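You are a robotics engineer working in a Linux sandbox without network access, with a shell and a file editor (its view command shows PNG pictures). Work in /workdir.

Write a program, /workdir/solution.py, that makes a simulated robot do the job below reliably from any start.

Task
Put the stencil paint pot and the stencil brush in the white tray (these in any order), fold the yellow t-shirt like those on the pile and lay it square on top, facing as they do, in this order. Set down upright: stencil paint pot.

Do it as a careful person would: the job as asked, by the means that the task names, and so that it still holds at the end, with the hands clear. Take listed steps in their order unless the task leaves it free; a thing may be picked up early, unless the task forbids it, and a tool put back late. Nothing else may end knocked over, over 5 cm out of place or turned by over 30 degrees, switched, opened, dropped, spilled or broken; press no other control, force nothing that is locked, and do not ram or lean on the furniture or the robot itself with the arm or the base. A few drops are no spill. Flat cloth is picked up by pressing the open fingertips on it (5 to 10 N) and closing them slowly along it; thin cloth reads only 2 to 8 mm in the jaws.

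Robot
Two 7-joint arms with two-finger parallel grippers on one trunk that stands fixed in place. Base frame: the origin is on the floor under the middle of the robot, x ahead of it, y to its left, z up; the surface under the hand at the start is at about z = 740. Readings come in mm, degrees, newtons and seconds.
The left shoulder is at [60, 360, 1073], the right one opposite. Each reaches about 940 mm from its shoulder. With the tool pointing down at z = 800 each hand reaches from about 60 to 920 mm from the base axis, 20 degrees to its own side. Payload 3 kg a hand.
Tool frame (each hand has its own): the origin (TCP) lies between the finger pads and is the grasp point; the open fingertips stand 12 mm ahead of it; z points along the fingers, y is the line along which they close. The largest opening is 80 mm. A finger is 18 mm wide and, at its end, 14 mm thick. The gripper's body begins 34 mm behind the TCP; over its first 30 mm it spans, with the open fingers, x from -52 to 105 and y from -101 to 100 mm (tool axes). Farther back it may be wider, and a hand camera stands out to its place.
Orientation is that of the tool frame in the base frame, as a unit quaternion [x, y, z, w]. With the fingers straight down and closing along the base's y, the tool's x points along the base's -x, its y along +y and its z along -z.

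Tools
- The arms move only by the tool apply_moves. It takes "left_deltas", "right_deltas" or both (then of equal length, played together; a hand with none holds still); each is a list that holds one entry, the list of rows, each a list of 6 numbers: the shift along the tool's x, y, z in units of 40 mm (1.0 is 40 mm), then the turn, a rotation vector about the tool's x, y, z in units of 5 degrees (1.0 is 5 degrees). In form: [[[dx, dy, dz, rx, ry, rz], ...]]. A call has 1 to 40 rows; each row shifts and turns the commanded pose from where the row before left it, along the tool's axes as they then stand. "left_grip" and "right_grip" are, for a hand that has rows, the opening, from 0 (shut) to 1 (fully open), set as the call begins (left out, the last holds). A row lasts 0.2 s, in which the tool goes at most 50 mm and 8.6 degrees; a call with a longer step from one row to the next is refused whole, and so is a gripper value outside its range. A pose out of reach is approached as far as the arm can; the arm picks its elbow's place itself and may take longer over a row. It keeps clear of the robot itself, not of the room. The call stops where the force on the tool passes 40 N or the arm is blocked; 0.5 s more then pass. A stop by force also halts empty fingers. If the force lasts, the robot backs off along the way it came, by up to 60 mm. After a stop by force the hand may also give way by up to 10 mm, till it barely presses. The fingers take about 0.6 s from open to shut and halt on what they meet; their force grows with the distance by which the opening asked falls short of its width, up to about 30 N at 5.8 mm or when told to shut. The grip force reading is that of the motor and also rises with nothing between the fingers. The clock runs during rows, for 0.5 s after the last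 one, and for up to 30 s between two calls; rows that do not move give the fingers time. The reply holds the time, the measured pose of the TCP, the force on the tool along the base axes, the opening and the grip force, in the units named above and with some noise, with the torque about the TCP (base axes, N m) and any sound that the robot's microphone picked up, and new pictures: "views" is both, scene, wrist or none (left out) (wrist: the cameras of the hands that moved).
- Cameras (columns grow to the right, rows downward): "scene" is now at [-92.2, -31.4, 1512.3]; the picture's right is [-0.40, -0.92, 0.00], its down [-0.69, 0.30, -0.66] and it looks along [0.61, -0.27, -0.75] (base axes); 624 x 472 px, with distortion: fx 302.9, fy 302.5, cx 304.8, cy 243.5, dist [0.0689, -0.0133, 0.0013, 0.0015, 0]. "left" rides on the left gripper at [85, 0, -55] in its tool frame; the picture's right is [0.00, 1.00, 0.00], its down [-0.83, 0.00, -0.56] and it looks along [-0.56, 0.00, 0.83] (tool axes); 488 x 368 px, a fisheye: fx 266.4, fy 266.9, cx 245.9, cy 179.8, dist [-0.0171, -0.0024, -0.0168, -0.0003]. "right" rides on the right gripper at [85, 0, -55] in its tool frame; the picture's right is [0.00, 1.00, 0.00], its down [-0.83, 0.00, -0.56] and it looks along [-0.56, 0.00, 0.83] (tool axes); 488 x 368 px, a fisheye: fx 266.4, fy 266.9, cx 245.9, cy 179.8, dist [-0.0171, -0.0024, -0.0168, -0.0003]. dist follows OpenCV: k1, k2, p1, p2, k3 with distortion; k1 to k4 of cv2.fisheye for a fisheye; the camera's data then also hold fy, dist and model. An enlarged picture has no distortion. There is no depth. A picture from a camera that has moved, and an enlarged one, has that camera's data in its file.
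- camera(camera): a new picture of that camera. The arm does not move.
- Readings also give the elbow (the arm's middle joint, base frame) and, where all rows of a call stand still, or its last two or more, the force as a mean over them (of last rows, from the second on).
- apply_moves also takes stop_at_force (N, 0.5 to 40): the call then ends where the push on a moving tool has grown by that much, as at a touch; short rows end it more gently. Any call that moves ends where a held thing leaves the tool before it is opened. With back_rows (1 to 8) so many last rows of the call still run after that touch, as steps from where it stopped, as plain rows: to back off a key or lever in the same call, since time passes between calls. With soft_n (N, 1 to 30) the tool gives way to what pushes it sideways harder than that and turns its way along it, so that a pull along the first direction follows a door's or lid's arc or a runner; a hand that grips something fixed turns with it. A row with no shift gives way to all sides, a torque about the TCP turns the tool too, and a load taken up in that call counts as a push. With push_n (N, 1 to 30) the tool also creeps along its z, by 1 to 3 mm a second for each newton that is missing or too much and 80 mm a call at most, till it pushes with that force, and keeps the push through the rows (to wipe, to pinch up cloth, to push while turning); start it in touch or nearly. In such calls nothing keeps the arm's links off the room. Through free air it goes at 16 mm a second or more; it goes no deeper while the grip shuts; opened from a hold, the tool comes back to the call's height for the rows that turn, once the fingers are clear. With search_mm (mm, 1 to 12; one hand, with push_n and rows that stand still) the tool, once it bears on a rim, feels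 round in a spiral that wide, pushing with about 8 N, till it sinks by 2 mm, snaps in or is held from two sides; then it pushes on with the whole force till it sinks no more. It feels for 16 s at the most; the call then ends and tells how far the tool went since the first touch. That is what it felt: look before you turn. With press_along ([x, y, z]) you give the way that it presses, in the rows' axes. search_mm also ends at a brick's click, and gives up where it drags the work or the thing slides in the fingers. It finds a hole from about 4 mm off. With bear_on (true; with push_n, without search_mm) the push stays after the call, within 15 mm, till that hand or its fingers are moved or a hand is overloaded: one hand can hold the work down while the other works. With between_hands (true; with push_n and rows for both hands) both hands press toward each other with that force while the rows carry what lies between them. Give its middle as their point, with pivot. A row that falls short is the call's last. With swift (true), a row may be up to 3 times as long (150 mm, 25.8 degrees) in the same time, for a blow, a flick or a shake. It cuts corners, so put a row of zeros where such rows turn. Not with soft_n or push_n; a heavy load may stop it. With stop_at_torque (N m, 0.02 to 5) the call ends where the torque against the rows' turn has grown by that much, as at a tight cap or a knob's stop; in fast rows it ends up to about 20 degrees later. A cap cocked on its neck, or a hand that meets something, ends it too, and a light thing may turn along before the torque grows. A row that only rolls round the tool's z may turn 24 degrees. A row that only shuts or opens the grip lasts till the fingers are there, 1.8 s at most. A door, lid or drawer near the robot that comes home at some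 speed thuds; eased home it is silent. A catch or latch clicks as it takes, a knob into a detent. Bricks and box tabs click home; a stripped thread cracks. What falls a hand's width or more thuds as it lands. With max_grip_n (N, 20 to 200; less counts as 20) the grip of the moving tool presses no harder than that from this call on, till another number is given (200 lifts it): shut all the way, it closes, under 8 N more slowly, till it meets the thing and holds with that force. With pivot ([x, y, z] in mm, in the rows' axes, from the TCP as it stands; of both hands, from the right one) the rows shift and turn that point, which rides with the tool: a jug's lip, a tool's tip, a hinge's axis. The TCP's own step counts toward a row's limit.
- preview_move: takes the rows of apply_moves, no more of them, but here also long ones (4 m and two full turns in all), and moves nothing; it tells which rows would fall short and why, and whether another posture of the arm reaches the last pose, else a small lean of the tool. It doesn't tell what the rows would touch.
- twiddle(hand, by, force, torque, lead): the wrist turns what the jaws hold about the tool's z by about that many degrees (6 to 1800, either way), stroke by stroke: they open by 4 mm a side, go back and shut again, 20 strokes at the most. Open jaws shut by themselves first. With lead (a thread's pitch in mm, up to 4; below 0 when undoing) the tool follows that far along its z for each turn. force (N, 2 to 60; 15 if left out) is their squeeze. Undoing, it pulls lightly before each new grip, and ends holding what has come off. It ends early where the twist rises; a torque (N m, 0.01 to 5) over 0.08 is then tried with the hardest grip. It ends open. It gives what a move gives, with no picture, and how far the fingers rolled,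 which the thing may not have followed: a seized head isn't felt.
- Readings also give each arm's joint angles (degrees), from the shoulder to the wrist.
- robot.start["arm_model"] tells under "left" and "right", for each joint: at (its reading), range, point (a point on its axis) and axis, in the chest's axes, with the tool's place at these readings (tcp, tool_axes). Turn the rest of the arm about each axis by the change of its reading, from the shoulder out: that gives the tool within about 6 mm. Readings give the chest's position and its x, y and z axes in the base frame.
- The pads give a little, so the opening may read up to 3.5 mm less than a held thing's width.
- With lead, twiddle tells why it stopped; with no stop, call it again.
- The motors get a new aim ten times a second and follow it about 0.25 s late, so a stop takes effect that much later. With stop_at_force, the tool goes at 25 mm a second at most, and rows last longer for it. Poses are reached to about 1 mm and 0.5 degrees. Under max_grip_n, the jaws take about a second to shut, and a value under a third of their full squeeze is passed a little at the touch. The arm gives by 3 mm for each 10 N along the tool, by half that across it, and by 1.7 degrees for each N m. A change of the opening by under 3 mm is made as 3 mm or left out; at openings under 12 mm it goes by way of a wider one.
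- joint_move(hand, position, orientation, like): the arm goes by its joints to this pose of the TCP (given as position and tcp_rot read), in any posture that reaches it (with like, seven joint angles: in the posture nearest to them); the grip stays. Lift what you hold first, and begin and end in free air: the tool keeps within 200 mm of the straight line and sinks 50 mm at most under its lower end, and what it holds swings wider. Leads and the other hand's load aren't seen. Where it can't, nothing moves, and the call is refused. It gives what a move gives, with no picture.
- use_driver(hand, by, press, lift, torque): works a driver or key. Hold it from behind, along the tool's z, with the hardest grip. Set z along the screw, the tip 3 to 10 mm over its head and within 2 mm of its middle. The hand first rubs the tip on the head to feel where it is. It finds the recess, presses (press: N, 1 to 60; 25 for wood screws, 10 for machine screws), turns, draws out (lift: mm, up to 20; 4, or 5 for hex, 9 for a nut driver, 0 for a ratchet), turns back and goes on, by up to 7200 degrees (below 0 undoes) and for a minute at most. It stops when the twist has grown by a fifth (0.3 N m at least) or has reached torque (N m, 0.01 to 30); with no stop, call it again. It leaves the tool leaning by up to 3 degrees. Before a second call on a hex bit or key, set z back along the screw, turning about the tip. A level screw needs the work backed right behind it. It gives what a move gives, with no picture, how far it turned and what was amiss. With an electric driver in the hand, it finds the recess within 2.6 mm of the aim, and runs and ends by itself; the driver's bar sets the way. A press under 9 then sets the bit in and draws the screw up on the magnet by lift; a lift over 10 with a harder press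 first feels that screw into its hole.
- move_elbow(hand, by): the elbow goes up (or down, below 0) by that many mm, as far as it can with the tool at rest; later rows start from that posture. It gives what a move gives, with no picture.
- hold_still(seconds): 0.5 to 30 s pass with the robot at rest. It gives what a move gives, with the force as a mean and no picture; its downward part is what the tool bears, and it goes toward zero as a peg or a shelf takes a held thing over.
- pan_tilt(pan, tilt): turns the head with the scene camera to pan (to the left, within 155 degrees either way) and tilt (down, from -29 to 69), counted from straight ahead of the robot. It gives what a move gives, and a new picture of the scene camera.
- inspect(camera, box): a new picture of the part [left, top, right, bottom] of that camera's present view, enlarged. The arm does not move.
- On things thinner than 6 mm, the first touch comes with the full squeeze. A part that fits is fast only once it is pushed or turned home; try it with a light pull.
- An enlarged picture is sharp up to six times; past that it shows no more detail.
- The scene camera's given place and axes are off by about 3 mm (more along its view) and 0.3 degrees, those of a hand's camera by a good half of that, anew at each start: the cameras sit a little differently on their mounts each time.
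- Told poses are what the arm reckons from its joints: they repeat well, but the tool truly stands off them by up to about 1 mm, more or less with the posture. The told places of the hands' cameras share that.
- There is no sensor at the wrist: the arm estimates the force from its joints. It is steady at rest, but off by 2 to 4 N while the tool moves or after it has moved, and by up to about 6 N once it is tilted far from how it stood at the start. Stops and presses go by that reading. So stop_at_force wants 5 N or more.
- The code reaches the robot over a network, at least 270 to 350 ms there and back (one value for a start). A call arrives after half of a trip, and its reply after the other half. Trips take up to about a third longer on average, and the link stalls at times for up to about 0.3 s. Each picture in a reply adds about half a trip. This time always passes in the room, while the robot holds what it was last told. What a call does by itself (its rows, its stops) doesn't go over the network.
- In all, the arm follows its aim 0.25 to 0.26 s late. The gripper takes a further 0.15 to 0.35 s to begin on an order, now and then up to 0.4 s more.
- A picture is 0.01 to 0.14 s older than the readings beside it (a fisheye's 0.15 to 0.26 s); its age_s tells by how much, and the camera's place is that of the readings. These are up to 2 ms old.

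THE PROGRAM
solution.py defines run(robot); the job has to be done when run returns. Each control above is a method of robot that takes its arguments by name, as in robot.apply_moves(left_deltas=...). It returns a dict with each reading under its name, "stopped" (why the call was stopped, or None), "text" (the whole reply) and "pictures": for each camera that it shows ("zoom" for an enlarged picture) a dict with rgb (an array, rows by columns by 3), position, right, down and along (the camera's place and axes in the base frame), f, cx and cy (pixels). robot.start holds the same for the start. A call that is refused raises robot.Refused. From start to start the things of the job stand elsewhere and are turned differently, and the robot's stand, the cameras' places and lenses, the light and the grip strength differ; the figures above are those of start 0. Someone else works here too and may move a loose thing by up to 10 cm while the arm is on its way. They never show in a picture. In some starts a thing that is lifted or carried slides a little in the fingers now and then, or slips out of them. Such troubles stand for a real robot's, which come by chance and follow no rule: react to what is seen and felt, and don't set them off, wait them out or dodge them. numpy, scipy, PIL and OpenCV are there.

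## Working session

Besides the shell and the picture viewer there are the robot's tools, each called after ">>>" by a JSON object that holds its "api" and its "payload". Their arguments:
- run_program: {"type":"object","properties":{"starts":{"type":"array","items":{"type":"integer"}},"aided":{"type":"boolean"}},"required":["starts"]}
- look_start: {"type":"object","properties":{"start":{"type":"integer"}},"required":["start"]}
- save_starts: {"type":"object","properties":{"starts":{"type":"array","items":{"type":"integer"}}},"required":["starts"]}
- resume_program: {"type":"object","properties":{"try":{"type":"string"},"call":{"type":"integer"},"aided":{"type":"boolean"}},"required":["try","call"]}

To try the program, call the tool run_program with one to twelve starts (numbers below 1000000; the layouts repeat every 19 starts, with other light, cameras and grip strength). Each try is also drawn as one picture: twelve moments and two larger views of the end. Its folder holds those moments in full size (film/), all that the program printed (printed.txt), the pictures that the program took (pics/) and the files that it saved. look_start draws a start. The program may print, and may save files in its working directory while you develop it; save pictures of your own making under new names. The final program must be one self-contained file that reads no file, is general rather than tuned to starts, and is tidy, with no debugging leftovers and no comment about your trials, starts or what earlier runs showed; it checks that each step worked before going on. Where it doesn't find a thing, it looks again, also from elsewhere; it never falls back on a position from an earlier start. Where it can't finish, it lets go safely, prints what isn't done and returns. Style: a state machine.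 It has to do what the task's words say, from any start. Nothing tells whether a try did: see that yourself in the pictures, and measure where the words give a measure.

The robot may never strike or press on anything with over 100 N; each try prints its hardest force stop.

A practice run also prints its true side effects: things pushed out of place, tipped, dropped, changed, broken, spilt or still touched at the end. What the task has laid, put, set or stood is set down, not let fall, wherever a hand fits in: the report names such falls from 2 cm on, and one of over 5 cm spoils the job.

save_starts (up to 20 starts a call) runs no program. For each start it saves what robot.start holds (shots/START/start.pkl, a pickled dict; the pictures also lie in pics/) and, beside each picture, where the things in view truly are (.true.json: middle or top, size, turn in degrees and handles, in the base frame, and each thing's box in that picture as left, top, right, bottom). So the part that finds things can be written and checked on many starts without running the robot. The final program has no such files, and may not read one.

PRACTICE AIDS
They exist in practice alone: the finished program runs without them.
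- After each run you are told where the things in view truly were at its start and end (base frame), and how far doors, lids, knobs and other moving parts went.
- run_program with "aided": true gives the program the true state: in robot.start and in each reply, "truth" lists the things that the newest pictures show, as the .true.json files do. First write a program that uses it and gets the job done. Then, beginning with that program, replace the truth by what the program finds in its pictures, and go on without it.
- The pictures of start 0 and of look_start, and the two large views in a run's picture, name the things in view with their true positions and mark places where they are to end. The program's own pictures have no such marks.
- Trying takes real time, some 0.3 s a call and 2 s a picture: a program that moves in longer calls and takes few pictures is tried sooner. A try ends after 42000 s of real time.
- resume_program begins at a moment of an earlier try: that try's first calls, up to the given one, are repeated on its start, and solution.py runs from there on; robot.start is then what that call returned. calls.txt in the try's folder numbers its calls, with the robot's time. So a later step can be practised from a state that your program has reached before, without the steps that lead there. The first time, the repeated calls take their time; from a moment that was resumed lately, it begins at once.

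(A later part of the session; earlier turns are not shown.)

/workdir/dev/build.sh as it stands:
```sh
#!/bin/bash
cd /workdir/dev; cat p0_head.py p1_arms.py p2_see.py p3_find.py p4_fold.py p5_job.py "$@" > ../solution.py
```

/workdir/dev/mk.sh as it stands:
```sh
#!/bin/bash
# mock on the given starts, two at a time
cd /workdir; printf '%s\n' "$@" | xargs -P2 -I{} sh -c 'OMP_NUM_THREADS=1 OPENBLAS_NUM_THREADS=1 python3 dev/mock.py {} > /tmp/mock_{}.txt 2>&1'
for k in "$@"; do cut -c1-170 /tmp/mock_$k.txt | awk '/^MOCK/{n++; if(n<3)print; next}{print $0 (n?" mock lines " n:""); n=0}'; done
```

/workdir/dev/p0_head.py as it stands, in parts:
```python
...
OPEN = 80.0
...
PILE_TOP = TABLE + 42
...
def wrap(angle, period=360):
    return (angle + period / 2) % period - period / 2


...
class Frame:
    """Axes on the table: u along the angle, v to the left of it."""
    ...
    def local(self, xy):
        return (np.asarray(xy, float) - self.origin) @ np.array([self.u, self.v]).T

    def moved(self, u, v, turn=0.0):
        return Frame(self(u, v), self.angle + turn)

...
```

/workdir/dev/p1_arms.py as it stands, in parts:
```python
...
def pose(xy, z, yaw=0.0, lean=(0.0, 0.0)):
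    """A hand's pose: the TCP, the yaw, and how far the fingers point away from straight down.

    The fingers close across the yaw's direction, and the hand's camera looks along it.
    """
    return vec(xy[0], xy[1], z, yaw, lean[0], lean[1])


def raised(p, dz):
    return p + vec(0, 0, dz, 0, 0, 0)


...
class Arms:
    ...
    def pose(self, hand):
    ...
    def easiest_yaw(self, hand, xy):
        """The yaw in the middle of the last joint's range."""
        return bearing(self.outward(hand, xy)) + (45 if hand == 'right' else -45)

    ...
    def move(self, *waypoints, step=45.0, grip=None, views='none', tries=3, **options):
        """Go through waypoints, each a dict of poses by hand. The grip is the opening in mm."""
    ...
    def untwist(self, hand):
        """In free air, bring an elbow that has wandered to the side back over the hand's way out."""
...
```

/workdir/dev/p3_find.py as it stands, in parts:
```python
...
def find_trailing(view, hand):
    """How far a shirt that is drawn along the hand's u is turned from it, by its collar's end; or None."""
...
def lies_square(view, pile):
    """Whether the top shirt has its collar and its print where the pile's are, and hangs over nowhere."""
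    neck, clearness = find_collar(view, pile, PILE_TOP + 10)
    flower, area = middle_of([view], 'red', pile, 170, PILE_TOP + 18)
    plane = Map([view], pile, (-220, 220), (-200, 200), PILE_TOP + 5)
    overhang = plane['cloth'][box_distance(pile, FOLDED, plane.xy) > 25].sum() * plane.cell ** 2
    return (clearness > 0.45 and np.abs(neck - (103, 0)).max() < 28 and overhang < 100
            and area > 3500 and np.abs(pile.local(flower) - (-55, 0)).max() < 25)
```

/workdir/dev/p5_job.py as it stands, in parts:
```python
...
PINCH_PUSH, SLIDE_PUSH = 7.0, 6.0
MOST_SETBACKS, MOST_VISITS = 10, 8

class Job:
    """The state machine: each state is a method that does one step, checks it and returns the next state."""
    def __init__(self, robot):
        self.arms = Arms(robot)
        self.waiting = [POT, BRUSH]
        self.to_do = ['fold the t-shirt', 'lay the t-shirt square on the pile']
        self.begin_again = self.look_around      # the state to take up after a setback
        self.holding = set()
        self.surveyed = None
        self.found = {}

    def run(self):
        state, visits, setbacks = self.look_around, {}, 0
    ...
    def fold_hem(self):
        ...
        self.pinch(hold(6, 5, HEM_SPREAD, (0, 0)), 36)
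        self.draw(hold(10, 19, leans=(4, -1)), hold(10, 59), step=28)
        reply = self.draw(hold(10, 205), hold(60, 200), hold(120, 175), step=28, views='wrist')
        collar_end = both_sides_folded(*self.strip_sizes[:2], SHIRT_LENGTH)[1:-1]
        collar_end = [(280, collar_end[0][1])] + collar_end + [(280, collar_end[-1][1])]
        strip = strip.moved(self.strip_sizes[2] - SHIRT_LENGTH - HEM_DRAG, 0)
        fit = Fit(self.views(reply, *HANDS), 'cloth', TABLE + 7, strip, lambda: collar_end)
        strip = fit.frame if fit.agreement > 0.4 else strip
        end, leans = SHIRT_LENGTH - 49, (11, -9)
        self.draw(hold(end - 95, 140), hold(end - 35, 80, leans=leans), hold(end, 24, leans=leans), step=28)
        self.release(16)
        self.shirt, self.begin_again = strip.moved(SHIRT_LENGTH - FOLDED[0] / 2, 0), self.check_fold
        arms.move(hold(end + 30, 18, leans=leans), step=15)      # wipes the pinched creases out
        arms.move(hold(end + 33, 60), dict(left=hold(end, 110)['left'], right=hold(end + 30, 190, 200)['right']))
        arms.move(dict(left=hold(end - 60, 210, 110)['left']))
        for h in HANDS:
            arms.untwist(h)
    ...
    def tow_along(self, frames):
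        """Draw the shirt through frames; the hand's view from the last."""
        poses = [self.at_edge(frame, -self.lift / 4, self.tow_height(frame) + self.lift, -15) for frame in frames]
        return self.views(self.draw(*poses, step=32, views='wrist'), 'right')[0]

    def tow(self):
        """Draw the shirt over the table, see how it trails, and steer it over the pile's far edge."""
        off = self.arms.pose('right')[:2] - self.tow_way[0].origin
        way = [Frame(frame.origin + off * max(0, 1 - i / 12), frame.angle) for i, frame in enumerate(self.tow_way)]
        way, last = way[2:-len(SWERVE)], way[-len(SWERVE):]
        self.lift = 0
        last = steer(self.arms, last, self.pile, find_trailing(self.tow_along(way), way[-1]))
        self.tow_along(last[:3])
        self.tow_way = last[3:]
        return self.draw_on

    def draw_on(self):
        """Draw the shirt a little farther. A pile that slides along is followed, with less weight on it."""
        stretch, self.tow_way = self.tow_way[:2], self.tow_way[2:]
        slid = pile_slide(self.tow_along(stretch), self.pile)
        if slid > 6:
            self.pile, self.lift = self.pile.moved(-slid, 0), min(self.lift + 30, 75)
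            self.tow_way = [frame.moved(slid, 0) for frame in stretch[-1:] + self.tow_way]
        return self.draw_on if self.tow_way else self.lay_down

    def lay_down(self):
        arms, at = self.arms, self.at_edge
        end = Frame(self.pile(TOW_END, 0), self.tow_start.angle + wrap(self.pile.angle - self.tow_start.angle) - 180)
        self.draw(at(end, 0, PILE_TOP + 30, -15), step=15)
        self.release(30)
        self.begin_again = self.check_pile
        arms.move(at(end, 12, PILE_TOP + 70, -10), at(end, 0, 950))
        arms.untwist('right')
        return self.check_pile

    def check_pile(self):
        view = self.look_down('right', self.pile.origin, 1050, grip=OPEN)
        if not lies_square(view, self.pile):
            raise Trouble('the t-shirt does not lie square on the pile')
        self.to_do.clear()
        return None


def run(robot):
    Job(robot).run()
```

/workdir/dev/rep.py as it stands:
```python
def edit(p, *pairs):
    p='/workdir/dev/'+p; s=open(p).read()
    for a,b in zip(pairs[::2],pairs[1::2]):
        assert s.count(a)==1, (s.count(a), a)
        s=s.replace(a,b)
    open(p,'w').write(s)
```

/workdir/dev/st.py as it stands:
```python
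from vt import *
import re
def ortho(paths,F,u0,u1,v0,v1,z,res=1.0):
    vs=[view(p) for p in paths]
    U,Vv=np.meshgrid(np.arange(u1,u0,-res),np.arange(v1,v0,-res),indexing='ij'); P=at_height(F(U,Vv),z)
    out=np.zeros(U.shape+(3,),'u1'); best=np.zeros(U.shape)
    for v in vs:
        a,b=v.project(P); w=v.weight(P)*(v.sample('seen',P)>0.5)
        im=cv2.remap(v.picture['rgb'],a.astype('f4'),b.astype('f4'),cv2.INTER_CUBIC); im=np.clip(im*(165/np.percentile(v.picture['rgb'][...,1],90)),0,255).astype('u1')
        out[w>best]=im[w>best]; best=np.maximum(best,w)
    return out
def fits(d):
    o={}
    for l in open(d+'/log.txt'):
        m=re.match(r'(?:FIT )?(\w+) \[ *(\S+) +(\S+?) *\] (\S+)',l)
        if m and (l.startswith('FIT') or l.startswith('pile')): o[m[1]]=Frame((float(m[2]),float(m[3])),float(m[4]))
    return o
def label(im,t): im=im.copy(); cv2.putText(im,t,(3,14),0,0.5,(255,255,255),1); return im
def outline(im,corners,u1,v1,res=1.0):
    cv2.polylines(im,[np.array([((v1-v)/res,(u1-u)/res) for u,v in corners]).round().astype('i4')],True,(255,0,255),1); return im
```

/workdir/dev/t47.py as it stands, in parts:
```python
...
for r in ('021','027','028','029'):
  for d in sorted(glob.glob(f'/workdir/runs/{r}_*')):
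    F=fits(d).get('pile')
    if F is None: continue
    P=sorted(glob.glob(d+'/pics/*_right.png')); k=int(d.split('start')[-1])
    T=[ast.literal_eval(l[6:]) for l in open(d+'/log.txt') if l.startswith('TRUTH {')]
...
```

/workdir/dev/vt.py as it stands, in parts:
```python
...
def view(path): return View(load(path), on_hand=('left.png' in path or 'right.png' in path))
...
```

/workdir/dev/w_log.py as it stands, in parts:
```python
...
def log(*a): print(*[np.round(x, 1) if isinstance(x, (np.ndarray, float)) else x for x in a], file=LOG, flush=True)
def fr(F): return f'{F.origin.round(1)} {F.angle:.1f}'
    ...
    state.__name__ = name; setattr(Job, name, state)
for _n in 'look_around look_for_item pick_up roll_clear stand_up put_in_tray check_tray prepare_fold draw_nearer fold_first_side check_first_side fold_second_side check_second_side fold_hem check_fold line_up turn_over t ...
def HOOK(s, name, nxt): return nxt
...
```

```bash
cd /workdir/dev; cp p5_job.py old/p5_029.py; cp p3_find.py old/p3_029.py; python3 - <<'E'
from rep import edit
edit('p3_find.py',
"""    return (clearness > 0.45 and np.abs(neck - (103, 0)).max() < 28 and overhang < 100
            and area > 3500 and np.abs(pile.local(flower) - (-55, 0)).max() < 25)""",
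"""    return (clearness > 0.35 and np.abs(neck - (105, 4)).max() < 26 and overhang < 100
            and area > 3500 and np.abs(pile.local(flower) - (-53, 6)).max() < 25)""")
edit('p5_job.py',
"SHIRT_LENGTH - 49, (11, -9)", "SHIRT_LENGTH - 40, (11, -9)",
"MOST_SETBACKS, MOST_VISITS = 10, 8", "MOST_SETBACKS, MOST_VISITS = 10, 12",
"""        self.lift = 0
        last = steer(self.arms, last, self.pile, find_trailing(self.tow_along(way), way[-1]))
        self.tow_along(last[:3])
        self.tow_way = last[3:]
        return self.draw_on
""",
"""        self.tow_way = steer(self.arms, last, self.pile, find_trailing(self.tow_along(way), way[-1]))
        return self.draw_on
""",
"""        stretch, self.tow_way = self.tow_way[:2], self.tow_way[2:]
        slid = pile_slide(self.tow_along(stretch), self.pile)
        if slid > 6:
            self.pile, self.lift = self.pile.moved(-slid, 0), min(self.lift + 30, 75)
""",
"""        count = 2 if len(self.tow_way) > 7 else 1
        stretch, self.tow_way = self.tow_way[:count], self.tow_way[count:]
        slid = pile_slide(self.tow_along(stretch), self.pile)
        if slid > 6:
            self.pile, self.lift = self.pile.moved(-slid, 0), min(self.lift + 40, 75)
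""",
"""        self.begin_again = self.check_pile
        arms.move(at(end, 12, PILE_TOP + 70, -10), at(end, 0, 950))
        arms.untwist('right')
        return self.check_pile
""",
"""        self.begin_again = self.check_pile
        arms.move(at(end, 12, PILE_TOP + 70, -10), at(end, 0, 950))
        arms.untwist('right')
        return self.pat_flat

    def pat_flat(self):
        \"\"\"Pat down the fold, which stands up where the hand has held it.\"\"\"
        arms, pile = self.arms, self.pile
        easiest = arms.easiest_yaw('right', pile.origin)
        for u, v, opening in ((-40, 0, OPEN), (-75, -25, 60), (-75, 25, 60)):
            on_top = pose(pile(u, v), PILE_TOP + 26, easiest + wrap(pile.angle - easiest, 180))
            arms.move(dict(right=raised(on_top, 60)), dict(right=on_top), grip=opening, step=35)
            arms.move(dict(right=raised(on_top, 60)))
        return self.check_pile
""",
"""        self.surveyed = None
        self.found = {}
""",
"""        self.surveyed = None
        self.found = {}
        self.lift = 0.0                          # how much higher the shirt is drawn, once the pile has slid
""")
edit('w_log.py', "lay_down check_pile'", "lay_down pat_flat check_pile'")
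E
cat > x5.py <<'E'
def neck(s, tag):
    t = TRUTH['yellow t-shirt']; p = s.arms.pose('right')
    log('NECK', tag, 'hand', s.pile.local(p[:2]), p[2], wrap(p[3]-90-s.pile.angle+90)-90, 'centre', s.pile.local(t['centre'][:2]), 'neck', s.pile.local(t['neck'][:2]), t['neck'][2], 'top', t['top_z'], 'pile', *[s.pile.local(x['centre'][:2]) for n, x in TRUTH.items() if 'folded' in n])
_along = Job.tow_along
def x_along(s, frames):
    v = _along(s, frames); s.nn = getattr(s, 'nn', 0)+1; neck(s, s.nn); return v
Job.tow_along = x_along
_steer = steer
def steer(arms, way, pile, turn):
    w = _steer(arms, way, pile, turn); log('STEER turn', turn, 'askew', wrap(way[-1].angle - pile.angle + 180), 'aside', (w[2].origin-way[2].origin) @ pile.v); return w
_slide = pile_slide
def pile_slide(v, p): x = _slide(v, p); log('SLID', x); return x
_collar = find_collar
def find_collar(*a): x = _collar(*a); log('COLLAR', *x); return x
def HOOK(s, name, nxt):
    if name == 'turn_over': neck(s, 'roll')
    if name == 'lay_down': log('pile', fr(s.pile))
    if name == 'check_pile': neck(s, 'end')
    return nxt
E
sed -n 1,200p mock.py
```

```text
"""Kinematic stand-in for the robot: follows rows, checks limits, draws flat pictures."""
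import sys, os, pickle, copy, numpy as np, cv2, runpy
from scipy.spatial.transform import Rotation as Rot
sys.path.insert(0,'/workdir/dev')
import kin, vt
from lay import L
class Refused(Exception): pass
class Mock:
    Refused = Refused
    def __init__(s, k):
        s.start = pickle.load(open(f'/workdir/shots/{k%19}/start.pkl','rb')); s.T = copy.deepcopy(L[k%19])
        s.T.setdefault('folded yellow t-shirt1', dict(name='folded yellow t-shirt', centre=[650,-700,771], yaw=-90))
        s.start['truth'] = list(s.T.values()); s.st = {k: v for k, v in s.start.items() if k != 'pictures'}
        s.p = {h: np.array(s.st[h+'_position'], float) for h in vt.HANDS}; s.R = {h: Rot.from_quat(s.st[h+'_tcp_rot']).as_matrix() for h in vt.HANDS}
        s.q = {h: s.st[h+'_joint angles'] for h in vt.HANDS}; s.n = 0; s.held = {}; s.stage = 0
        s.shirt = vt.tframe(s.T['yellow t-shirt']).place(vt.SHIRT); s.scene = s.start['pictures']['scene']; s.flower = None
        s.pos = {n: np.array(s.T[n]['centre'][:2]+[740.]) for n in ('stencil brush', 'stencil paint pot')}
    def pic(s, c):
        p = dict(s.scene if c == 'scene' else s.start['pictures'][c])
        if c != 'scene':
            R = s.R[c]; p.update(position=s.p[c]+R@[85,0,-55], right=R@[0,1,0], down=R@[-.829,0,-.559], along=R@[-.559,0,.829])
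        im = np.zeros_like(p['rgb']); im[:] = (150,140,120); p['rgb'] = im; v = vt.View.__new__(vt.View); v.picture = p; v.position = np.array(p['position'])
        def fill(P3, col, hull=False):
            a, b = v.project(P3); ok = a > -900; q = np.stack([a, b], -1)[ok]
            if len(q) < 3: return
            q = (q*16).astype('i4'); cv2.fillPoly(im, [cv2.convexHull(q) if hull else q], col, shift=4)
        def poly(c, z): return vt.at_height(vt.along_outline(c)[0], z)
        for x in range(230, 1130, 100):
            for y in range(-1180, 500, 100): fill(poly([(x,y+102),(x+102,y+102),(x+102,y),(x,y)], 740), (70,105,95))
        fill(poly(s.shirt, 743), (180,150,45))
        t = s.T['folded yellow t-shirt1']; F = vt.Frame(t['centre'][:2], t['yaw']+90); c_ = F.place(vt.folded(*vt.FOLDED))
        fill(poly(c_, 762), (180,150,45)); ring = np.array([vt.heading(a) for a in range(0, 360, 15)])
        fill(vt.at_height(F(-66, 0)+40*ring, 782), (170,55,60))
        if s.flower is not None: fill(vt.at_height(s.flower+40*ring, 800), (170,55,60))
        t = s.T['white tray']; c_ = vt.Frame(t['centre'][:2], t['yaw']).place(vt.rectangle(vt.TRAY)); fill(np.r_[poly(c_, 741), poly(c_, 780)], (190,180,162), True)
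        for n, r, h, col in (('stencil brush', 13, 84, (150,105,65)), ('stencil paint pot', 21, 52, (160,45,45))):
            q = s.pos[n]; fill(np.r_[vt.at_height(q[:2]+r*ring, q[2]), vt.at_height(q[:2]+r*ring, q[2]+h)], col, True)
        return p
    def reply(s, cams=()):
        s.n += 1
        for h in vt.HANDS: s.st.update({h+'_position': s.p[h].round(1).tolist(), h+'_tcp_rot': Rot.from_matrix(s.R[h]).as_quat().tolist(), h+'_joint angles': np.round(s.q[h]).tolist(), h+'_elbow': kin.fk(h, s.q[h])[2][3].round().tolist()})
        for n in s.pos: s.T[n]['centre'][:2] = s.pos[n][:2].tolist()
        return dict(s.st, stopped=None, text='', pictures={c: s.pic(c) for c in cams}, truth=list(s.T.values()))
    def pan_tilt(s, pan, tilt):
        a = np.r_[np.cos(np.radians(tilt))*vt.heading(pan), -np.sin(np.radians(tilt))]; r = np.r_[vt.heading(pan-90), 0]
        s.st['head pan, tilt'] = [pan, tilt]; s.scene = dict(s.scene, along=a, right=r, down=np.cross(a, r)); return s.reply(['scene'])
    def camera(s, camera): return s.reply([camera])
    def joint_move(s, hand, position, orientation, like):
        s.p[hand] = np.array(position, float); s.R[hand] = Rot.from_quat(orientation).as_matrix(); old = np.round(s.q[hand])
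        s.q[hand], e = kin.ik(hand, like, s.p[hand], s.R[hand], it=100); s.st['t'] += 2
        if os.environ.get('V'): print('joint_move', s.n+1, hand, old, np.round(s.q[hand]), 'err %.0f' % e)
        return s.reply()
    def hold_still(s, seconds): return s.reply()
    def inspect(s, camera, box): return s.reply()
    def release(s, h):
        w = s.held.pop(h, None)
        if w in s.pos: s.pos[w][2] = 744
        if w != 'cloth' or 'cloth' in s.held.values(): return
        s.stage += 1; l, r = s.p['left'][:2], s.p['right'][:2]; P = s.prog
        if s.stage == 1: s.G = vt.Frame(l, vt.bearing(r-l)).moved(-18, 62); s.shirt = s.G.place(P['one_side_folded'](88, 90))
        if s.stage == 2: s.shirt = s.G.place(P['both_sides_folded'](185, 190, 448))
        if s.stage == 3: s.K = s.G.moved(448-115, 0); s.shirt = s.K.place(P['folded'](229, 189))
        if s.stage >= 4:
            way = vt.bearing(-s.R['right'][:2, 0])-90
            s.K = vt.Frame(r-103*vt.heading(way), way+180); s.shirt = s.K.place(P['folded'](229, 189)); s.flower = s.K(-66, 0)
            s.T['yellow t-shirt'].update(centre=[*s.K(0, 0), 790], neck=[*s.K(100, 0), 790])
    def apply_moves(s, views='none', **k):
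        hs = [h for h in vt.HANDS if h+'_deltas' in k]
        assert len({len(k[h+'_deltas'][0]) for h in hs}) == 1 and 1 <= len(k[hs[0]+'_deltas'][0]) <= 40
        for h in hs:
            g = k.get(h+'_grip')
            if g is not None:
                assert 0 <= g <= 1; s.st[h+'_finger_gap'] = 80*g
                if g > 0: s.release(h)
                else:
                    s.held[h] = next((n for n in s.pos if np.linalg.norm(s.pos[n][:2]-s.p[h][:2]) < 15), 'cloth')
                    s.st[h+'_finger_gap'] = {'cloth': 4.0, 'stencil brush': 23, 'stencil paint pot': 41.6}[s.held[h]]
            p0 = s.p[h].copy(); R0 = s.R[h].copy()
            if g == 0: s.grabbed = p0[:2]
            for row in k[h+'_deltas'][0]:
                assert all(type(x) is float for x in row); row = np.array(row)
                assert np.linalg.norm(row[:3])*40 <= 50 and np.linalg.norm(row[3:])*5 <= 8.6, row
                s.p[h] = s.p[h]+s.R[h]@row[:3]*40; s.R[h] = s.R[h]@Rot.from_rotvec(np.radians(row[3:]*5)).as_matrix()
                s.q[h], e = kin.ik(h, s.q[h], s.p[h], s.R[h])
                el = kin.fk(h, s.q[h])[2][3]; s.worst = max(getattr(s, 'worst', (0,)), (round(el[1]), s.n+1, round(el[2]))); s.low = min(getattr(s, 'low', (9999,)), (round(el[2]), s.n+1, h))
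                if e > 2 or abs(s.q[h][4]) > 100: print('MOCK call', s.n+1, h, s.p[h].round(), 'err %.0f' % e, np.round(s.q[h]))
            if s.held.get(h) in s.pos: s.pos[s.held[h]] += s.p[h]-p0; s.pos[s.held[h]][2] = max(744, s.pos[s.held[h]][2])
            if 'push_n' in k and h not in s.held and s.stage == 0: s.shirt = s.shirt+(s.p[h]-p0)[:2]
            if 'push_n' in k and h not in s.held and s.stage >= 3 and h == 'right':
                turn = vt.wrap(vt.bearing(s.R[h][:2, 0])-vt.bearing(R0[:2, 0])); s.K = vt.Frame(s.p[h][:2]+vt.Frame((0, 0), turn).place(s.K.origin-p0[:2]), s.K.angle+turn); s.shirt = s.K.place(s.prog['folded'](229, 189))
        if os.environ.get('V') == '2': print(s.n+1, *[(s.p[h].round(), np.round(s.q[h])) for h in hs])
        s.st['t'] += 0.2*len(k[hs[0]+'_deltas'][0])+0.8
        if s.stage == 2 and len(s.held) == 2 and s.p['left'][2] > 850 and not hasattr(s, 'dragged'):
            s.dragged = 1; s.G = s.G.moved(-118, 0); s.shirt = s.shirt-118*s.G.u
        return s.reply({'none': [], 'scene': ['scene'], 'wrist': hs, 'both': ['scene']+hs}[views])
if __name__ == '__main__':
    for k in map(int, sys.argv[1:]):
        d = f'/tmp/mock/x_start{k}'; os.makedirs(d, exist_ok=True); os.chdir(d)
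        m = Mock(k); m.prog = runpy.run_path('/workdir/solution.py'); m.prog['run'](m); print('start', k, 'calls', m.n, 't %.0f' % m.st['t'], 'elbow y', m.worst, 'z', m.low)
```

```bash
cd /workdir/dev; cat > t48.py <<'E'
from st import *
import re
for r in ('028','029'):
  for d in sorted(glob.glob(f'/workdir/runs/{r}_*')):
    L=open(d+'/log.txt').read().split('\n')
    m=re.match(r'pile \[ *(\S+) +(\S+?) *\] (\S+)',[l for l in L if l.startswith('pile [')][0]); F=Frame((float(m[1]),float(m[2])),float(m[3]))
    i0=L.index('STATE tow'); i1=L.index('STATE lay_down')
    calls=[int(l.split()[0]) for l in L[i0:i1] if ' apply ' in l and l.rstrip().endswith('right')]
    P=sorted(glob.glob(d+'/pics/*_right.png'))
    n_after=sum(1 for l in L[i1:] if ' apply ' in l and l.rstrip().endswith('right'))
    ps=P[len(P)-n_after-len(calls):len(P)-n_after]
    print(d[-3:], [(int(F.local(view(p).position[:2])[0]), float(pile_slide(view(p),F))) for p in ps])
E
python3 t48.py
```

```text
159 [(33, 0.0), (-8, 0.0), (-34, -1.0), (-72, 0.0), (-109, 0.0)]
168 [(34, 0.0), (-9, 0.0), (-34, 3.0), (-72, 4.0), (-110, 4.0)]
169 [(31, 0.0), (-8, 0.0), (-35, 0.5), (-73, 2.0), (-110, 2.0)]
170 [(34, 0.0), (-8, 0.0), (-35, 2.5), (-69, 4.0), (-105, 5.0)]
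171 [(33, 0.0), (-16, 0.0), (-39, -4.0), (-71, -3.0), (-109, 0.0)]
172 [(33, 0.0), (-8, 0.0), (-34, 0.0), (-68, 0.0), (-103, 1.0)]
173 [(34, 0.0), (-8, -5.0), (-34, 2.0), (-72, 3.0), (-109, 4.0)]
174 [(-31, 0.0), (-54, 0.0), (-74, 0.0), (-87, 2.0), (-109, 1.0)]
175 [(30, 0.0), (-9, -4.0), (-35, -2.0), (-72, 0.0), (-109, 1.0)]
176 [(31, 0.0), (-9, 0.0), (-35, 2.0), (-72, 3.0), (-107, 4.0)]
177 [(-6, 0.0), (-44, 0.0), (-65, -3.0), (-84, -2.0), (-110, -2.0)]
187 [(32, 0.0), (-8, -6.0), (-35, -5.0), (-71, -3.0), (-108, -2.0)]
188 [(28, 0.0), (-13, -5.0), (-40, -4.0), (-76, -3.0), (-115, -1.0)]
189 [(29, 0.0), (-13, -2.0), (-39, 5.0), (-75, 18.0), (-106, 39.5), (-138, 41.0)]
190 [(26, 0.0), (-21, 0.0), (-44, -4.5), (-77, -3.0), (-115, -2.0)]
191 [(28, 0.0), (-13, 0.0), (-40, -1.0), (-73, 0.0), (-108, 1.0)]
192 [(26, 0.0), (-13, -3.0), (-39, -2.0), (-77, -1.0), (-114, 0.0)]
193 [(-26, 0.0), (-56, 0.0), (-73, -1.0), (-91, 0.0), (-113, -1.0)]
194 [(24, 0.0), (-13, 0.0), (-39, 11.0), (-62, 12.0), (-100, 12.0), (-118, 12.0)]
195 [(27, 0.0), (-13, 0.0), (-39, -4.0), (-76, -2.0), (-110, -1.0)]
196 [(-8, 0.0), (-48, 0.0), (-69, -1.0), (-88, 0.0), (-115, 1.0)]
197 [(28, 0.0), (-12, -4.0), (-39, -4.0), (-77, -3.0), (-114, -2.0)]
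198 [(27, 0.0), (-13, -7.0), (-40, -6.0), (-77, -5.0), (-115, -4.0)]
199 [(28, 0.0), (-11, 0.0), (-40, 2.0), (-76, 16.0), (-104, 17.0), (-125, 18.0)]
```

```bash
cd /workdir/dev; python3 - <<'E'
from rep import edit
edit('p5_job.py',
"""        self.tow_way = steer(self.arms, last, self.pile, find_trailing(self.tow_along(way), way[-1]))
        return self.draw_on
""",
"""        last = steer(self.arms, last, self.pile, find_trailing(self.tow_along(way), way[-1]))
        self.tow_along(last[:3])
        self.tow_way = last[3:]
        return self.draw_on
""",
"""        count = 2 if len(self.tow_way) > 7 else 1
        stretch, self.tow_way = self.tow_way[:count], self.tow_way[count:]
        slid = pile_slide(self.tow_along(stretch), self.pile)
        if slid > 6:
            self.pile, self.lift = self.pile.moved(-slid, 0), min(self.lift + 40, 75)
            self.tow_way = [frame.moved(slid, 0) for frame in stretch[-1:] + self.tow_way]
""",
"""        slid = pile_slide(self.tow_along(self.tow_way[:1]), self.pile)
        if slid > 7:
            self.pile, self.lift = self.pile.moved(-slid, 0), min(self.lift + 40, 75)
            self.tow_way = [frame.moved(slid, 0) for frame in self.tow_way]
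        else:
            self.tow_way.pop(0)
""",
"Draw the shirt a little farther.", "Draw the shirt a step farther.")
E
sed -n '/def tow(self)/,$p' p5_job.py; ./build.sh w_log.py x5.py; ./mk.sh 200 201 212 215 | tail -20
```

```text
    def tow(self):
        """Draw the shirt over the table, see how it trails, and steer it over the pile's far edge."""
        off = self.arms.pose('right')[:2] - self.tow_way[0].origin
        way = [Frame(frame.origin + off * max(0, 1 - i / 12), frame.angle) for i, frame in enumerate(self.tow_way)]
        way, last = way[2:-len(SWERVE)], way[-len(SWERVE):]
        last = steer(self.arms, last, self.pile, find_trailing(self.tow_along(way), way[-1]))
        self.tow_along(last[:3])
        self.tow_way = last[3:]
        return self.draw_on

    def draw_on(self):
        """Draw the shirt a step farther. A pile that slides along is followed, with less weight on it."""
        slid = pile_slide(self.tow_along(self.tow_way[:1]), self.pile)
        if slid > 7:
            self.pile, self.lift = self.pile.moved(-slid, 0), min(self.lift + 40, 75)
            self.tow_way = [frame.moved(slid, 0) for frame in self.tow_way]
        else:
            self.tow_way.pop(0)
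        return self.draw_on if self.tow_way else self.lay_down

    def lay_down(self):
        arms, at = self.arms, self.at_edge
        end = Frame(self.pile(TOW_END, 0), self.tow_start.angle + wrap(self.pile.angle - self.tow_start.angle) - 180)
        self.draw(at(end, 0, PILE_TOP + 30, -15), step=15)
        self.release(30)
        self.begin_again = self.check_pile
        arms.move(at(end, 12, PILE_TOP + 70, -10), at(end, 0, 950))
        arms.untwist('right')
        return self.pat_flat

    def pat_flat(self):
        """Pat down the fold, which stands up where the hand has held it."""
        arms, pile = self.arms, self.pile
        easiest = arms.easiest_yaw('right', pile.origin)
        for u, v, opening in ((-40, 0, OPEN), (-75, -25, 60), (-75, 25, 60)):
            on_top = pose(pile(u, v), PILE_TOP + 26, easiest + wrap(pile.angle - easiest, 180))
            arms.move(dict(right=raised(on_top, 60)), dict(right=on_top), grip=opening, step=35)
            arms.move(dict(right=raised(on_top, 60)))
        return self.check_pile

    def check_pile(self):
        view = self.look_down('right', self.pile.origin, 1050, grip=OPEN)
        if not lies_square(view, self.pile):
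            raise Trouble('the t-shirt does not lie square on the pile')
        self.to_do.clear()
        return None


def run(robot):
    Job(robot).run()
Stopping: the t-shirt does not lie square on the pile
Not done: lay the t-shirt square on the pile
start 200 calls 104 t 211 elbow y (376, 104, 1399) z (1104, 35, 'right')
Stopping: the t-shirt does not lie square on the pile
Not done: lay the t-shirt square on the pile
start 201 calls 103 t 207 elbow y (390, 103, 1398) z (1116, 35, 'right')
Stopping: the t-shirt does not lie square on the pile
Not done: lay the t-shirt square on the pile
start 212 calls 102 t 211 elbow y (359, 102, 1399) z (1077, 82, 'right')
Stopping: the t-shirt does not lie square on the pile
Not done: lay the t-shirt square on the pile
start 215 calls 104 t 213 elbow y (406, 104, 1396) z (1077, 84, 'right')
```

>>> {"api": "run_program", "payload": {"starts": [200,201,202,203,204,205,206,207,208,209,212,215], "aided": true}}

```text
start 200: the program ran to its end; ended at 253 s after 99 calls; force stops 0; side effects: none; picture: runs/030_start200/film.png
truly, at the start (base frame, mm): stencil paint pot middle [502.0, 141.0, 766.0], turned -115.0 degrees; white tray inside top [725.0, 142.0, 744.0], turned -78.0 degrees; stencil brush middle [563.0, 131.0, 782.0], turned 163.0 degrees; yellow t-shirt middle [666.0, -267.0, 742.0], its own corners (two of the hem, then the upper outer ends) [[406.0, -150.0, 742.0], [473.0, -476.0, 742.0], [829.0, -491.0, 743.0], [726.0, 3.0, 743.0]], the middle of its top edge [865.0, -226.0, 742.0], 100% lying open; white tray middle [725.0, 142.0, 760.0], turned -78.0 degrees; folded yellow t-shirt middle [554.0, -647.0, 771.0], turned -58.0 degrees
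truly, at the end (base frame, mm): stencil paint pot middle [713.0, 106.0, 770.0], turned -122.0 degrees; white tray inside top [725.0, 142.0, 744.0], turned -78.0 degrees; stencil brush middle [748.0, 189.0, 786.0], turned 170.0 degrees; yellow t-shirt middle [550.0, -651.0, 792.0], its own corners (two of the hem, then the upper outer ends) [[609.0, -561.0, 788.0], [656.0, -626.0, 789.0], [532.0, -595.0, 792.0], [617.0, -684.0, 798.0]], the middle of its top edge [645.0, -586.0, 783.0], 27% lying open; folded yellow t-shirt middle [554.0, -647.0, 771.0], turned -58.0 degrees; folded yellow t-shirt middle [559.0, -642.0, 750.0], turned -60.0 degrees; white tray middle [725.0, 142.0, 760.0], turned -78.0 degrees
Done.

start 201: the program ran to its end; ended at 257 s after 100 calls; force stops 0; side effects: none; picture: runs/030_start201/film.png
truly, at the start (base frame, mm): stencil paint pot middle [639.0, 10.0, 766.0], turned 168.0 degrees; white tray inside top [767.0, 199.0, 744.0], turned -112.0 degrees; stencil brush middle [508.0, 241.0, 782.0], turned 101.0 degrees; yellow t-shirt middle [696.0, -222.0, 742.0], its own corners (two of the hem, then the upper outer ends) [[440.0, -97.0, 742.0], [496.0, -425.0, 742.0], [852.0, -451.0, 743.0], [767.0, 46.0, 743.0]], the middle of its top edge [896.0, -187.0, 742.0], 100% lying open; white tray middle [767.0, 199.0, 760.0], turned -112.0 degrees
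truly, at the end (base frame, mm): stencil paint pot middle [756.0, 165.0, 770.0], turned 172.0 degrees; white tray inside top [767.0, 199.0, 744.0], turned -112.0 degrees; stencil brush middle [756.0, 248.0, 786.0], turned 103.0 degrees; yellow t-shirt middle [619.0, -640.0, 793.0], its own corners (two of the hem, then the upper outer ends) [[697.0, -593.0, 789.0], [716.0, -653.0, 789.0], [638.0, -604.0, 793.0], [680.0, -683.0, 797.0]], the middle of its top edge [733.0, -604.0, 777.0], 29% lying open; folded yellow t-shirt middle [619.0, -638.0, 771.0], turned -75.0 degrees; folded yellow t-shirt middle [635.0, -624.0, 750.0], turned -79.0 degrees; white tray middle [767.0, 199.0, 760.0], turned -112.0 degrees
Done.

start 202: the program ran to its end; ended at 262 s after 105 calls; force stops 0; side effects: none; picture: runs/030_start202/film.png
truly, at the start (base frame, mm): stencil paint pot middle [455.0, 146.0, 766.0], turned 61.0 degrees; white tray inside top [719.0, 194.0, 744.0], turned -69.0 degrees; stencil brush middle [702.0, 20.0, 782.0], turned -135.0 degrees; yellow t-shirt middle [748.0, -288.0, 742.0], its own corners (two of the hem, then the upper outer ends) [[504.0, -142.0, 742.0], [532.0, -474.0, 742.0], [884.0, -530.0, 743.0], [841.0, -27.0, 743.0]], the middle of its top edge [950.0, -271.0, 742.0], 100% lying open; white tray middle [719.0, 194.0, 760.0], turned -69.0 degrees
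truly, at the end (base frame, mm): stencil paint pot middle [734.0, 163.0, 770.0], turned 69.0 degrees; white tray inside top [719.0, 194.0, 744.0], turned -69.0 degrees; stencil brush middle [734.0, 242.0, 786.0], turned -136.0 degrees; yellow t-shirt middle [677.0, -674.0, 793.0], its own corners (two of the hem, then the upper outer ends) [[760.0, -598.0, 788.0], [786.0, -699.0, 788.0], [682.0, -626.0, 790.0], [726.0, -724.0, 796.0]], the middle of its top edge [784.0, -656.0, 783.0], 28% lying open; folded yellow t-shirt middle [696.0, -668.0, 771.0], turned -72.0 degrees; folded yellow t-shirt middle [715.0, -654.0, 750.0], turned -79.0 degrees; white tray middle [719.0, 194.0, 760.0], turned -69.0 degrees
Done.

start 203: the program ran to its end; ended at 257 s after 100 calls; force stops 0; side effects: none; picture: runs/030_start203/film.png
truly, at the start (base frame, mm): stencil paint pot middle [520.0, 82.0, 766.0], turned -129.0 degrees; white tray inside top [683.0, 113.0, 744.0], turned -79.0 degrees; stencil brush middle [620.0, 295.0, 782.0], turned -145.0 degrees; yellow t-shirt middle [681.0, -292.0, 742.0], its own corners (two of the hem, then the upper outer ends) [[444.0, -133.0, 742.0], [455.0, -466.0, 742.0], [804.0, -540.0, 743.0], [787.0, -36.0, 743.0]], the middle of its top edge [884.0, -285.0, 742.0], 100% lying open; white tray middle [683.0, 113.0, 760.0], turned -79.0 degrees
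truly, at the end (base frame, mm): stencil paint pot middle [691.0, 78.0, 770.0], turned -134.0 degrees; white tray inside top [683.0, 113.0, 744.0], turned -79.0 degrees; stencil brush middle [704.0, 157.0, 786.0], turned -145.0 degrees; yellow t-shirt middle [596.0, -716.0, 794.0], its own corners (two of the hem, then the upper outer ends) [[695.0, -735.0, 788.0], [651.0, -796.0, 788.0], [634.0, -699.0, 799.0], [602.0, -790.0, 800.0]], the middle of its top edge [701.0, -771.0, 783.0], 28% lying open; folded yellow t-shirt middle [607.0, -716.0, 771.0], turned -113.0 degrees; folded yellow t-shirt middle [616.0, -711.0, 750.0], turned -116.0 degrees; white tray middle [683.0, 113.0, 760.0], turned -79.0 degrees
Done.

start 204: the program ran to its end; ended at 250 s after 101 calls; force stops 0; side effects: none; picture: runs/030_start204/film.png
truly, at the start (base frame, mm): stencil paint pot middle [637.0, -23.0, 766.0], turned 65.0 degrees; white tray inside top [681.0, 295.0, 744.0], turned -145.0 degrees; stencil brush middle [486.0, -1.0, 782.0], turned 99.0 degrees; yellow t-shirt middle [672.0, -275.0, 742.0], its own corners (two of the hem, then the upper outer ends) [[417.0, -148.0, 742.0], [470.0, -476.0, 742.0], [826.0, -505.0, 743.0], [745.0, -7.0, 743.0]], the middle of its top edge [872.0, -242.0, 742.0], 100% lying open; white tray middle [681.0, 295.0, 760.0], turned -145.0 degrees
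truly, at the end (base frame, mm): stencil paint pot middle [686.0, 271.0, 770.0], turned 77.0 degrees; white tray inside top [681.0, 295.0, 744.0], turned -145.0 degrees; stencil brush middle [696.0, 344.0, 786.0], turned 103.0 degrees; yellow t-shirt middle [523.0, -644.0, 794.0], its own corners (two of the hem, then the upper outer ends) [[577.0, -551.0, 790.0], [621.0, -637.0, 789.0], [530.0, -598.0, 796.0], [593.0, -676.0, 797.0]], the middle of its top edge [625.0, -584.0, 777.0], 28% lying open; folded yellow t-shirt middle [522.0, -644.0, 771.0], turned -57.0 degrees; folded yellow t-shirt middle [539.0, -632.0, 750.0], turned -64.0 degrees; white tray middle [681.0, 295.0, 760.0], turned -145.0 degrees
Done.

start 205: the program ran to its end; ended at 321 s after 132 calls; force stops 0; side effects: none; picture: runs/030_start205/film.png
truly, at the start (base frame, mm): stencil paint pot middle [534.0, 64.0, 766.0], turned -176.0 degrees; white tray inside top [826.0, 153.0, 744.0], turned -79.0 degrees; stencil brush middle [494.0, 182.0, 782.0], turned -126.0 degrees; yellow t-shirt middle [729.0, -266.0, 742.0], its own corners (two of the hem, then the upper outer ends) [[520.0, -72.0, 742.0], [479.0, -402.0, 742.0], [812.0, -530.0, 743.0], [874.0, -30.0, 743.0]], the middle of its top edge [930.0, -291.0, 742.0], 100% lying open; white tray middle [826.0, 153.0, 760.0], turned -79.0 degrees
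truly, at the end (base frame, mm): stencil paint pot middle [810.0, 139.0, 770.0], turned 134.0 degrees; white tray inside top [823.0, 167.0, 744.0], turned -77.0 degrees; stencil brush middle [834.0, 203.0, 757.0], turned 138.0 degrees; yellow t-shirt middle [682.0, -697.0, 794.0], its own corners (two of the hem, then the upper outer ends) [[760.0, -623.0, 785.0], [781.0, -718.0, 787.0], [691.0, -639.0, 796.0], [742.0, -746.0, 797.0]], the middle of its top edge [795.0, -665.0, 783.0], 27% lying open; folded yellow t-shirt middle [688.0, -691.0, 771.0], turned -73.0 degrees; folded yellow t-shirt middle [698.0, -679.0, 750.0], turned -76.0 degrees
Setback: the stencil paint pot slipped from the fingers
Setback: the stencil brush slipped from the fingers
Setback: the stencil brush slipped from the fingers
Done.

start 206: the program ran to its end; ended at 261 s after 100 calls; force stops 0; side effects: none; picture: runs/030_start206/film.png
truly, at the start (base frame, mm): stencil paint pot middle [534.0, -41.0, 766.0], turned -77.0 degrees; white tray inside top [646.0, 127.0, 744.0], turned -155.0 degrees; stencil brush middle [706.0, -57.0, 782.0], turned -21.0 degrees; yellow t-shirt middle [753.0, -383.0, 742.0], its own corners (two of the hem, then the upper outer ends) [[507.0, -239.0, 742.0], [538.0, -567.0, 741.0], [891.0, -624.0, 743.0], [844.0, -122.0, 743.0]], the middle of its top edge [955.0, -365.0, 742.0], 100% lying open; white tray middle [646.0, 127.0, 760.0], turned -155.0 degrees
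truly, at the end (base frame, mm): stencil paint pot middle [643.0, 98.0, 770.0], turned -74.0 degrees; white tray inside top [646.0, 127.0, 744.0], turned -155.0 degrees; stencil brush middle [668.0, 173.0, 786.0], turned -25.0 degrees; yellow t-shirt middle [613.0, -661.0, 794.0], its own corners (two of the hem, then the upper outer ends) [[716.0, -647.0, 792.0], [682.0, -722.0, 787.0], [642.0, -628.0, 796.0], [641.0, -731.0, 798.0]], the middle of its top edge [727.0, -683.0, 774.0], 28% lying open; folded yellow t-shirt middle [609.0, -659.0, 771.0], turned -104.0 degrees; folded yellow t-shirt middle [627.0, -661.0, 750.0], turned -107.0 degrees; white tray middle [646.0, 127.0, 760.0], turned -155.0 degrees
Done.

start 207: the program ran to its end; ended at 264 s after 101 calls; force stops 0; side effects: none; picture: runs/030_start207/film.png
truly, at the start (base frame, mm): stencil paint pot middle [592.0, 118.0, 766.0], turned -104.0 degrees; white tray inside top [744.0, 296.0, 744.0], turned 160.0 degrees; stencil brush middle [514.0, 212.0, 782.0], turned -119.0 degrees; yellow t-shirt middle [681.0, -260.0, 742.0], its own corners (two of the hem, then the upper outer ends) [[433.0, -120.0, 742.0], [469.0, -451.0, 742.0], [823.0, -498.0, 743.0], [767.0, 3.0, 743.0]], the middle of its top edge [883.0, -238.0, 742.0], 100% lying open; white tray middle [744.0, 296.0, 760.0], turned 160.0 degrees
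truly, at the end (base frame, mm): stencil paint pot middle [750.0, 270.0, 770.0], turned -70.0 degrees; white tray inside top [744.0, 296.0, 744.0], turned 160.0 degrees; stencil brush middle [715.0, 341.0, 786.0], turned -121.0 degrees; yellow t-shirt middle [676.0, -658.0, 793.0], its own corners (two of the hem, then the upper outer ends) [[753.0, -596.0, 785.0], [786.0, -696.0, 790.0], [667.0, -589.0, 793.0], [738.0, -705.0, 801.0]], the middle of its top edge [794.0, -624.0, 781.0], 28% lying open; folded yellow t-shirt middle [683.0, -656.0, 771.0], turned -72.0 degrees; folded yellow t-shirt middle [693.0, -646.0, 750.0], turned -75.0 degrees; white tray middle [744.0, 296.0, 760.0], turned 160.0 degrees
Done.

start 208: the program ran to its end; ended at 259 s after 101 calls; force stops 0; side effects: none; picture: runs/030_start208/film.png
truly, at the start (base frame, mm): stencil paint pot middle [571.0, 301.0, 766.0], turned -41.0 degrees; white tray inside top [774.0, 205.0, 744.0], turned -103.0 degrees; stencil brush middle [494.0, 78.0, 782.0], turned 169.0 degrees; yellow t-shirt middle [689.0, -230.0, 742.0], its own corners (two of the hem, then the upper outer ends) [[460.0, -61.0, 742.0], [456.0, -394.0, 742.0], [801.0, -483.0, 743.0], [807.0, 21.0, 743.0]], the middle of its top edge [892.0, -232.0, 742.0], 100% lying open; folded yellow t-shirt middle [583.0, -522.0, 771.0], turned -91.0 degrees; folded yellow t-shirt middle [593.0, -520.0, 750.0], turned -93.0 degrees; white tray middle [774.0, 205.0, 760.0], turned -103.0 degrees
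truly, at the end (base frame, mm): stencil paint pot middle [769.0, 173.0, 770.0], turned -47.0 degrees; white tray inside top [774.0, 205.0, 744.0], turned -103.0 degrees; stencil brush middle [756.0, 251.0, 786.0], turned 174.0 degrees; yellow t-shirt middle [565.0, -517.0, 795.0], its own corners (two of the hem, then the upper outer ends) [[663.0, -480.0, 788.0], [662.0, -536.0, 790.0], [581.0, -489.0, 795.0], [606.0, -576.0, 799.0]], the middle of its top edge [679.0, -500.0, 783.0], 27% lying open; folded yellow t-shirt middle [582.0, -522.0, 771.0], turned -91.0 degrees; folded yellow t-shirt middle [593.0, -520.0, 750.0], turned -93.0 degrees; white tray middle [774.0, 205.0, 760.0], turned -103.0 degrees
Done.

start 209: the program ran to its end; ended at 232 s after 95 calls; force stops 0; side effects: none; picture: runs/030_start209/film.png
truly, at the start (base frame, mm): stencil paint pot middle [577.0, 28.0, 766.0], turned 112.0 degrees; white tray inside top [755.0, 34.0, 744.0], turned -117.0 degrees; stencil brush middle [429.0, -153.0, 782.0], turned -145.0 degrees; yellow t-shirt middle [660.0, -396.0, 742.0], its own corners (two of the hem, then the upper outer ends) [[423.0, -236.0, 742.0], [433.0, -569.0, 742.0], [781.0, -645.0, 743.0], [767.0, -140.0, 743.0]], the middle of its top edge [862.0, -390.0, 742.0], 100% lying open; white tray middle [755.0, 34.0, 760.0], turned -117.0 degrees
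truly, at the end (base frame, mm): stencil paint pot middle [746.0, 3.0, 770.0], turned 104.0 degrees; white tray inside top [755.0, 34.0, 744.0], turned -117.0 degrees; stencil brush middle [746.0, 83.0, 786.0], turned -146.0 degrees; yellow t-shirt middle [566.0, -802.0, 793.0], its own corners (two of the hem, then the upper outer ends) [[672.0, -813.0, 788.0], [633.0, -877.0, 791.0], [597.0, -775.0, 790.0], [575.0, -881.0, 803.0]], the middle of its top edge [673.0, -845.0, 783.0], 28% lying open; folded yellow t-shirt middle [572.0, -803.0, 771.0], turned -112.0 degrees; folded yellow t-shirt middle [581.0, -799.0, 750.0], turned -115.0 degrees
Done.

start 212: the program ran to its end; ended at 267 s after 102 calls; force stops 0; side effects: none; picture: runs/030_start212/film.png
truly, at the start (base frame, mm): stencil paint pot middle [471.0, 50.0, 766.0], turned -8.0 degrees; white tray inside top [819.0, 114.0, 744.0], turned -71.0 degrees; stencil brush middle [609.0, 90.0, 782.0], turned -15.0 degrees; yellow t-shirt middle [678.0, -316.0, 742.0], its own corners (two of the hem, then the upper outer ends) [[430.0, -176.0, 742.0], [466.0, -507.0, 742.0], [820.0, -554.0, 743.0], [764.0, -53.0, 743.0]], the middle of its top edge [880.0, -294.0, 742.0], 100% lying open; white tray middle [819.0, 114.0, 760.0], turned -71.0 degrees
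truly, at the end (base frame, mm): stencil paint pot middle [803.0, 101.0, 770.0], turned -3.0 degrees; white tray inside top [819.0, 114.0, 744.0], turned -71.0 degrees; stencil brush middle [817.0, 157.0, 786.0], turned -22.0 degrees; yellow t-shirt middle [763.0, -724.0, 792.0], its own corners (two of the hem, then the upper outer ends) [[857.0, -678.0, 786.0], [862.0, -750.0, 790.0], [781.0, -689.0, 790.0], [811.0, -781.0, 798.0]], the middle of its top edge [879.0, -707.0, 783.0], 28% lying open; folded yellow t-shirt middle [781.0, -737.0, 771.0], turned -92.0 degrees; folded yellow t-shirt middle [791.0, -736.0, 750.0], turned -95.0 degrees
Stopping: the t-shirt does not lie square on the pile
Not done: lay the t-shirt square on the pile

start 215: the program ran to its end; ended at 253 s after 99 calls; force stops 0; side effects: none; picture: runs/030_start215/film.png
truly, at the start (base frame, mm): stencil paint pot middle [473.0, 173.0, 766.0], turned -66.0 degrees; white tray inside top [731.0, 85.0, 744.0], turned -172.0 degrees; stencil brush middle [592.0, 1.0, 782.0], turned 94.0 degrees; yellow t-shirt middle [687.0, -309.0, 742.0], its own corners (two of the hem, then the upper outer ends) [[444.0, -161.0, 742.0], [469.0, -493.0, 742.0], [821.0, -552.0, 743.0], [783.0, -49.0, 743.0]], the middle of its top edge [890.0, -294.0, 742.0], 100% lying open; white tray middle [731.0, 85.0, 760.0], turned -172.0 degrees
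truly, at the end (base frame, mm): stencil paint pot middle [730.0, 57.0, 770.0], turned -64.0 degrees; white tray inside top [731.0, 85.0, 744.0], turned -172.0 degrees; stencil brush middle [764.0, 122.0, 786.0], turned 90.0 degrees; yellow t-shirt middle [717.0, -767.0, 792.0], its own corners (two of the hem, then the upper outer ends) [[824.0, -757.0, 791.0], [801.0, -848.0, 789.0], [756.0, -728.0, 791.0], [736.0, -838.0, 802.0]], the middle of its top edge [830.0, -795.0, 783.0], 28% lying open; folded yellow t-shirt middle [729.0, -769.0, 771.0], turned -103.0 degrees; folded yellow t-shirt middle [739.0, -770.0, 750.0], turned -106.0 degrees; white tray middle [731.0, 85.0, 760.0], turned -172.0 degrees
Done.
```

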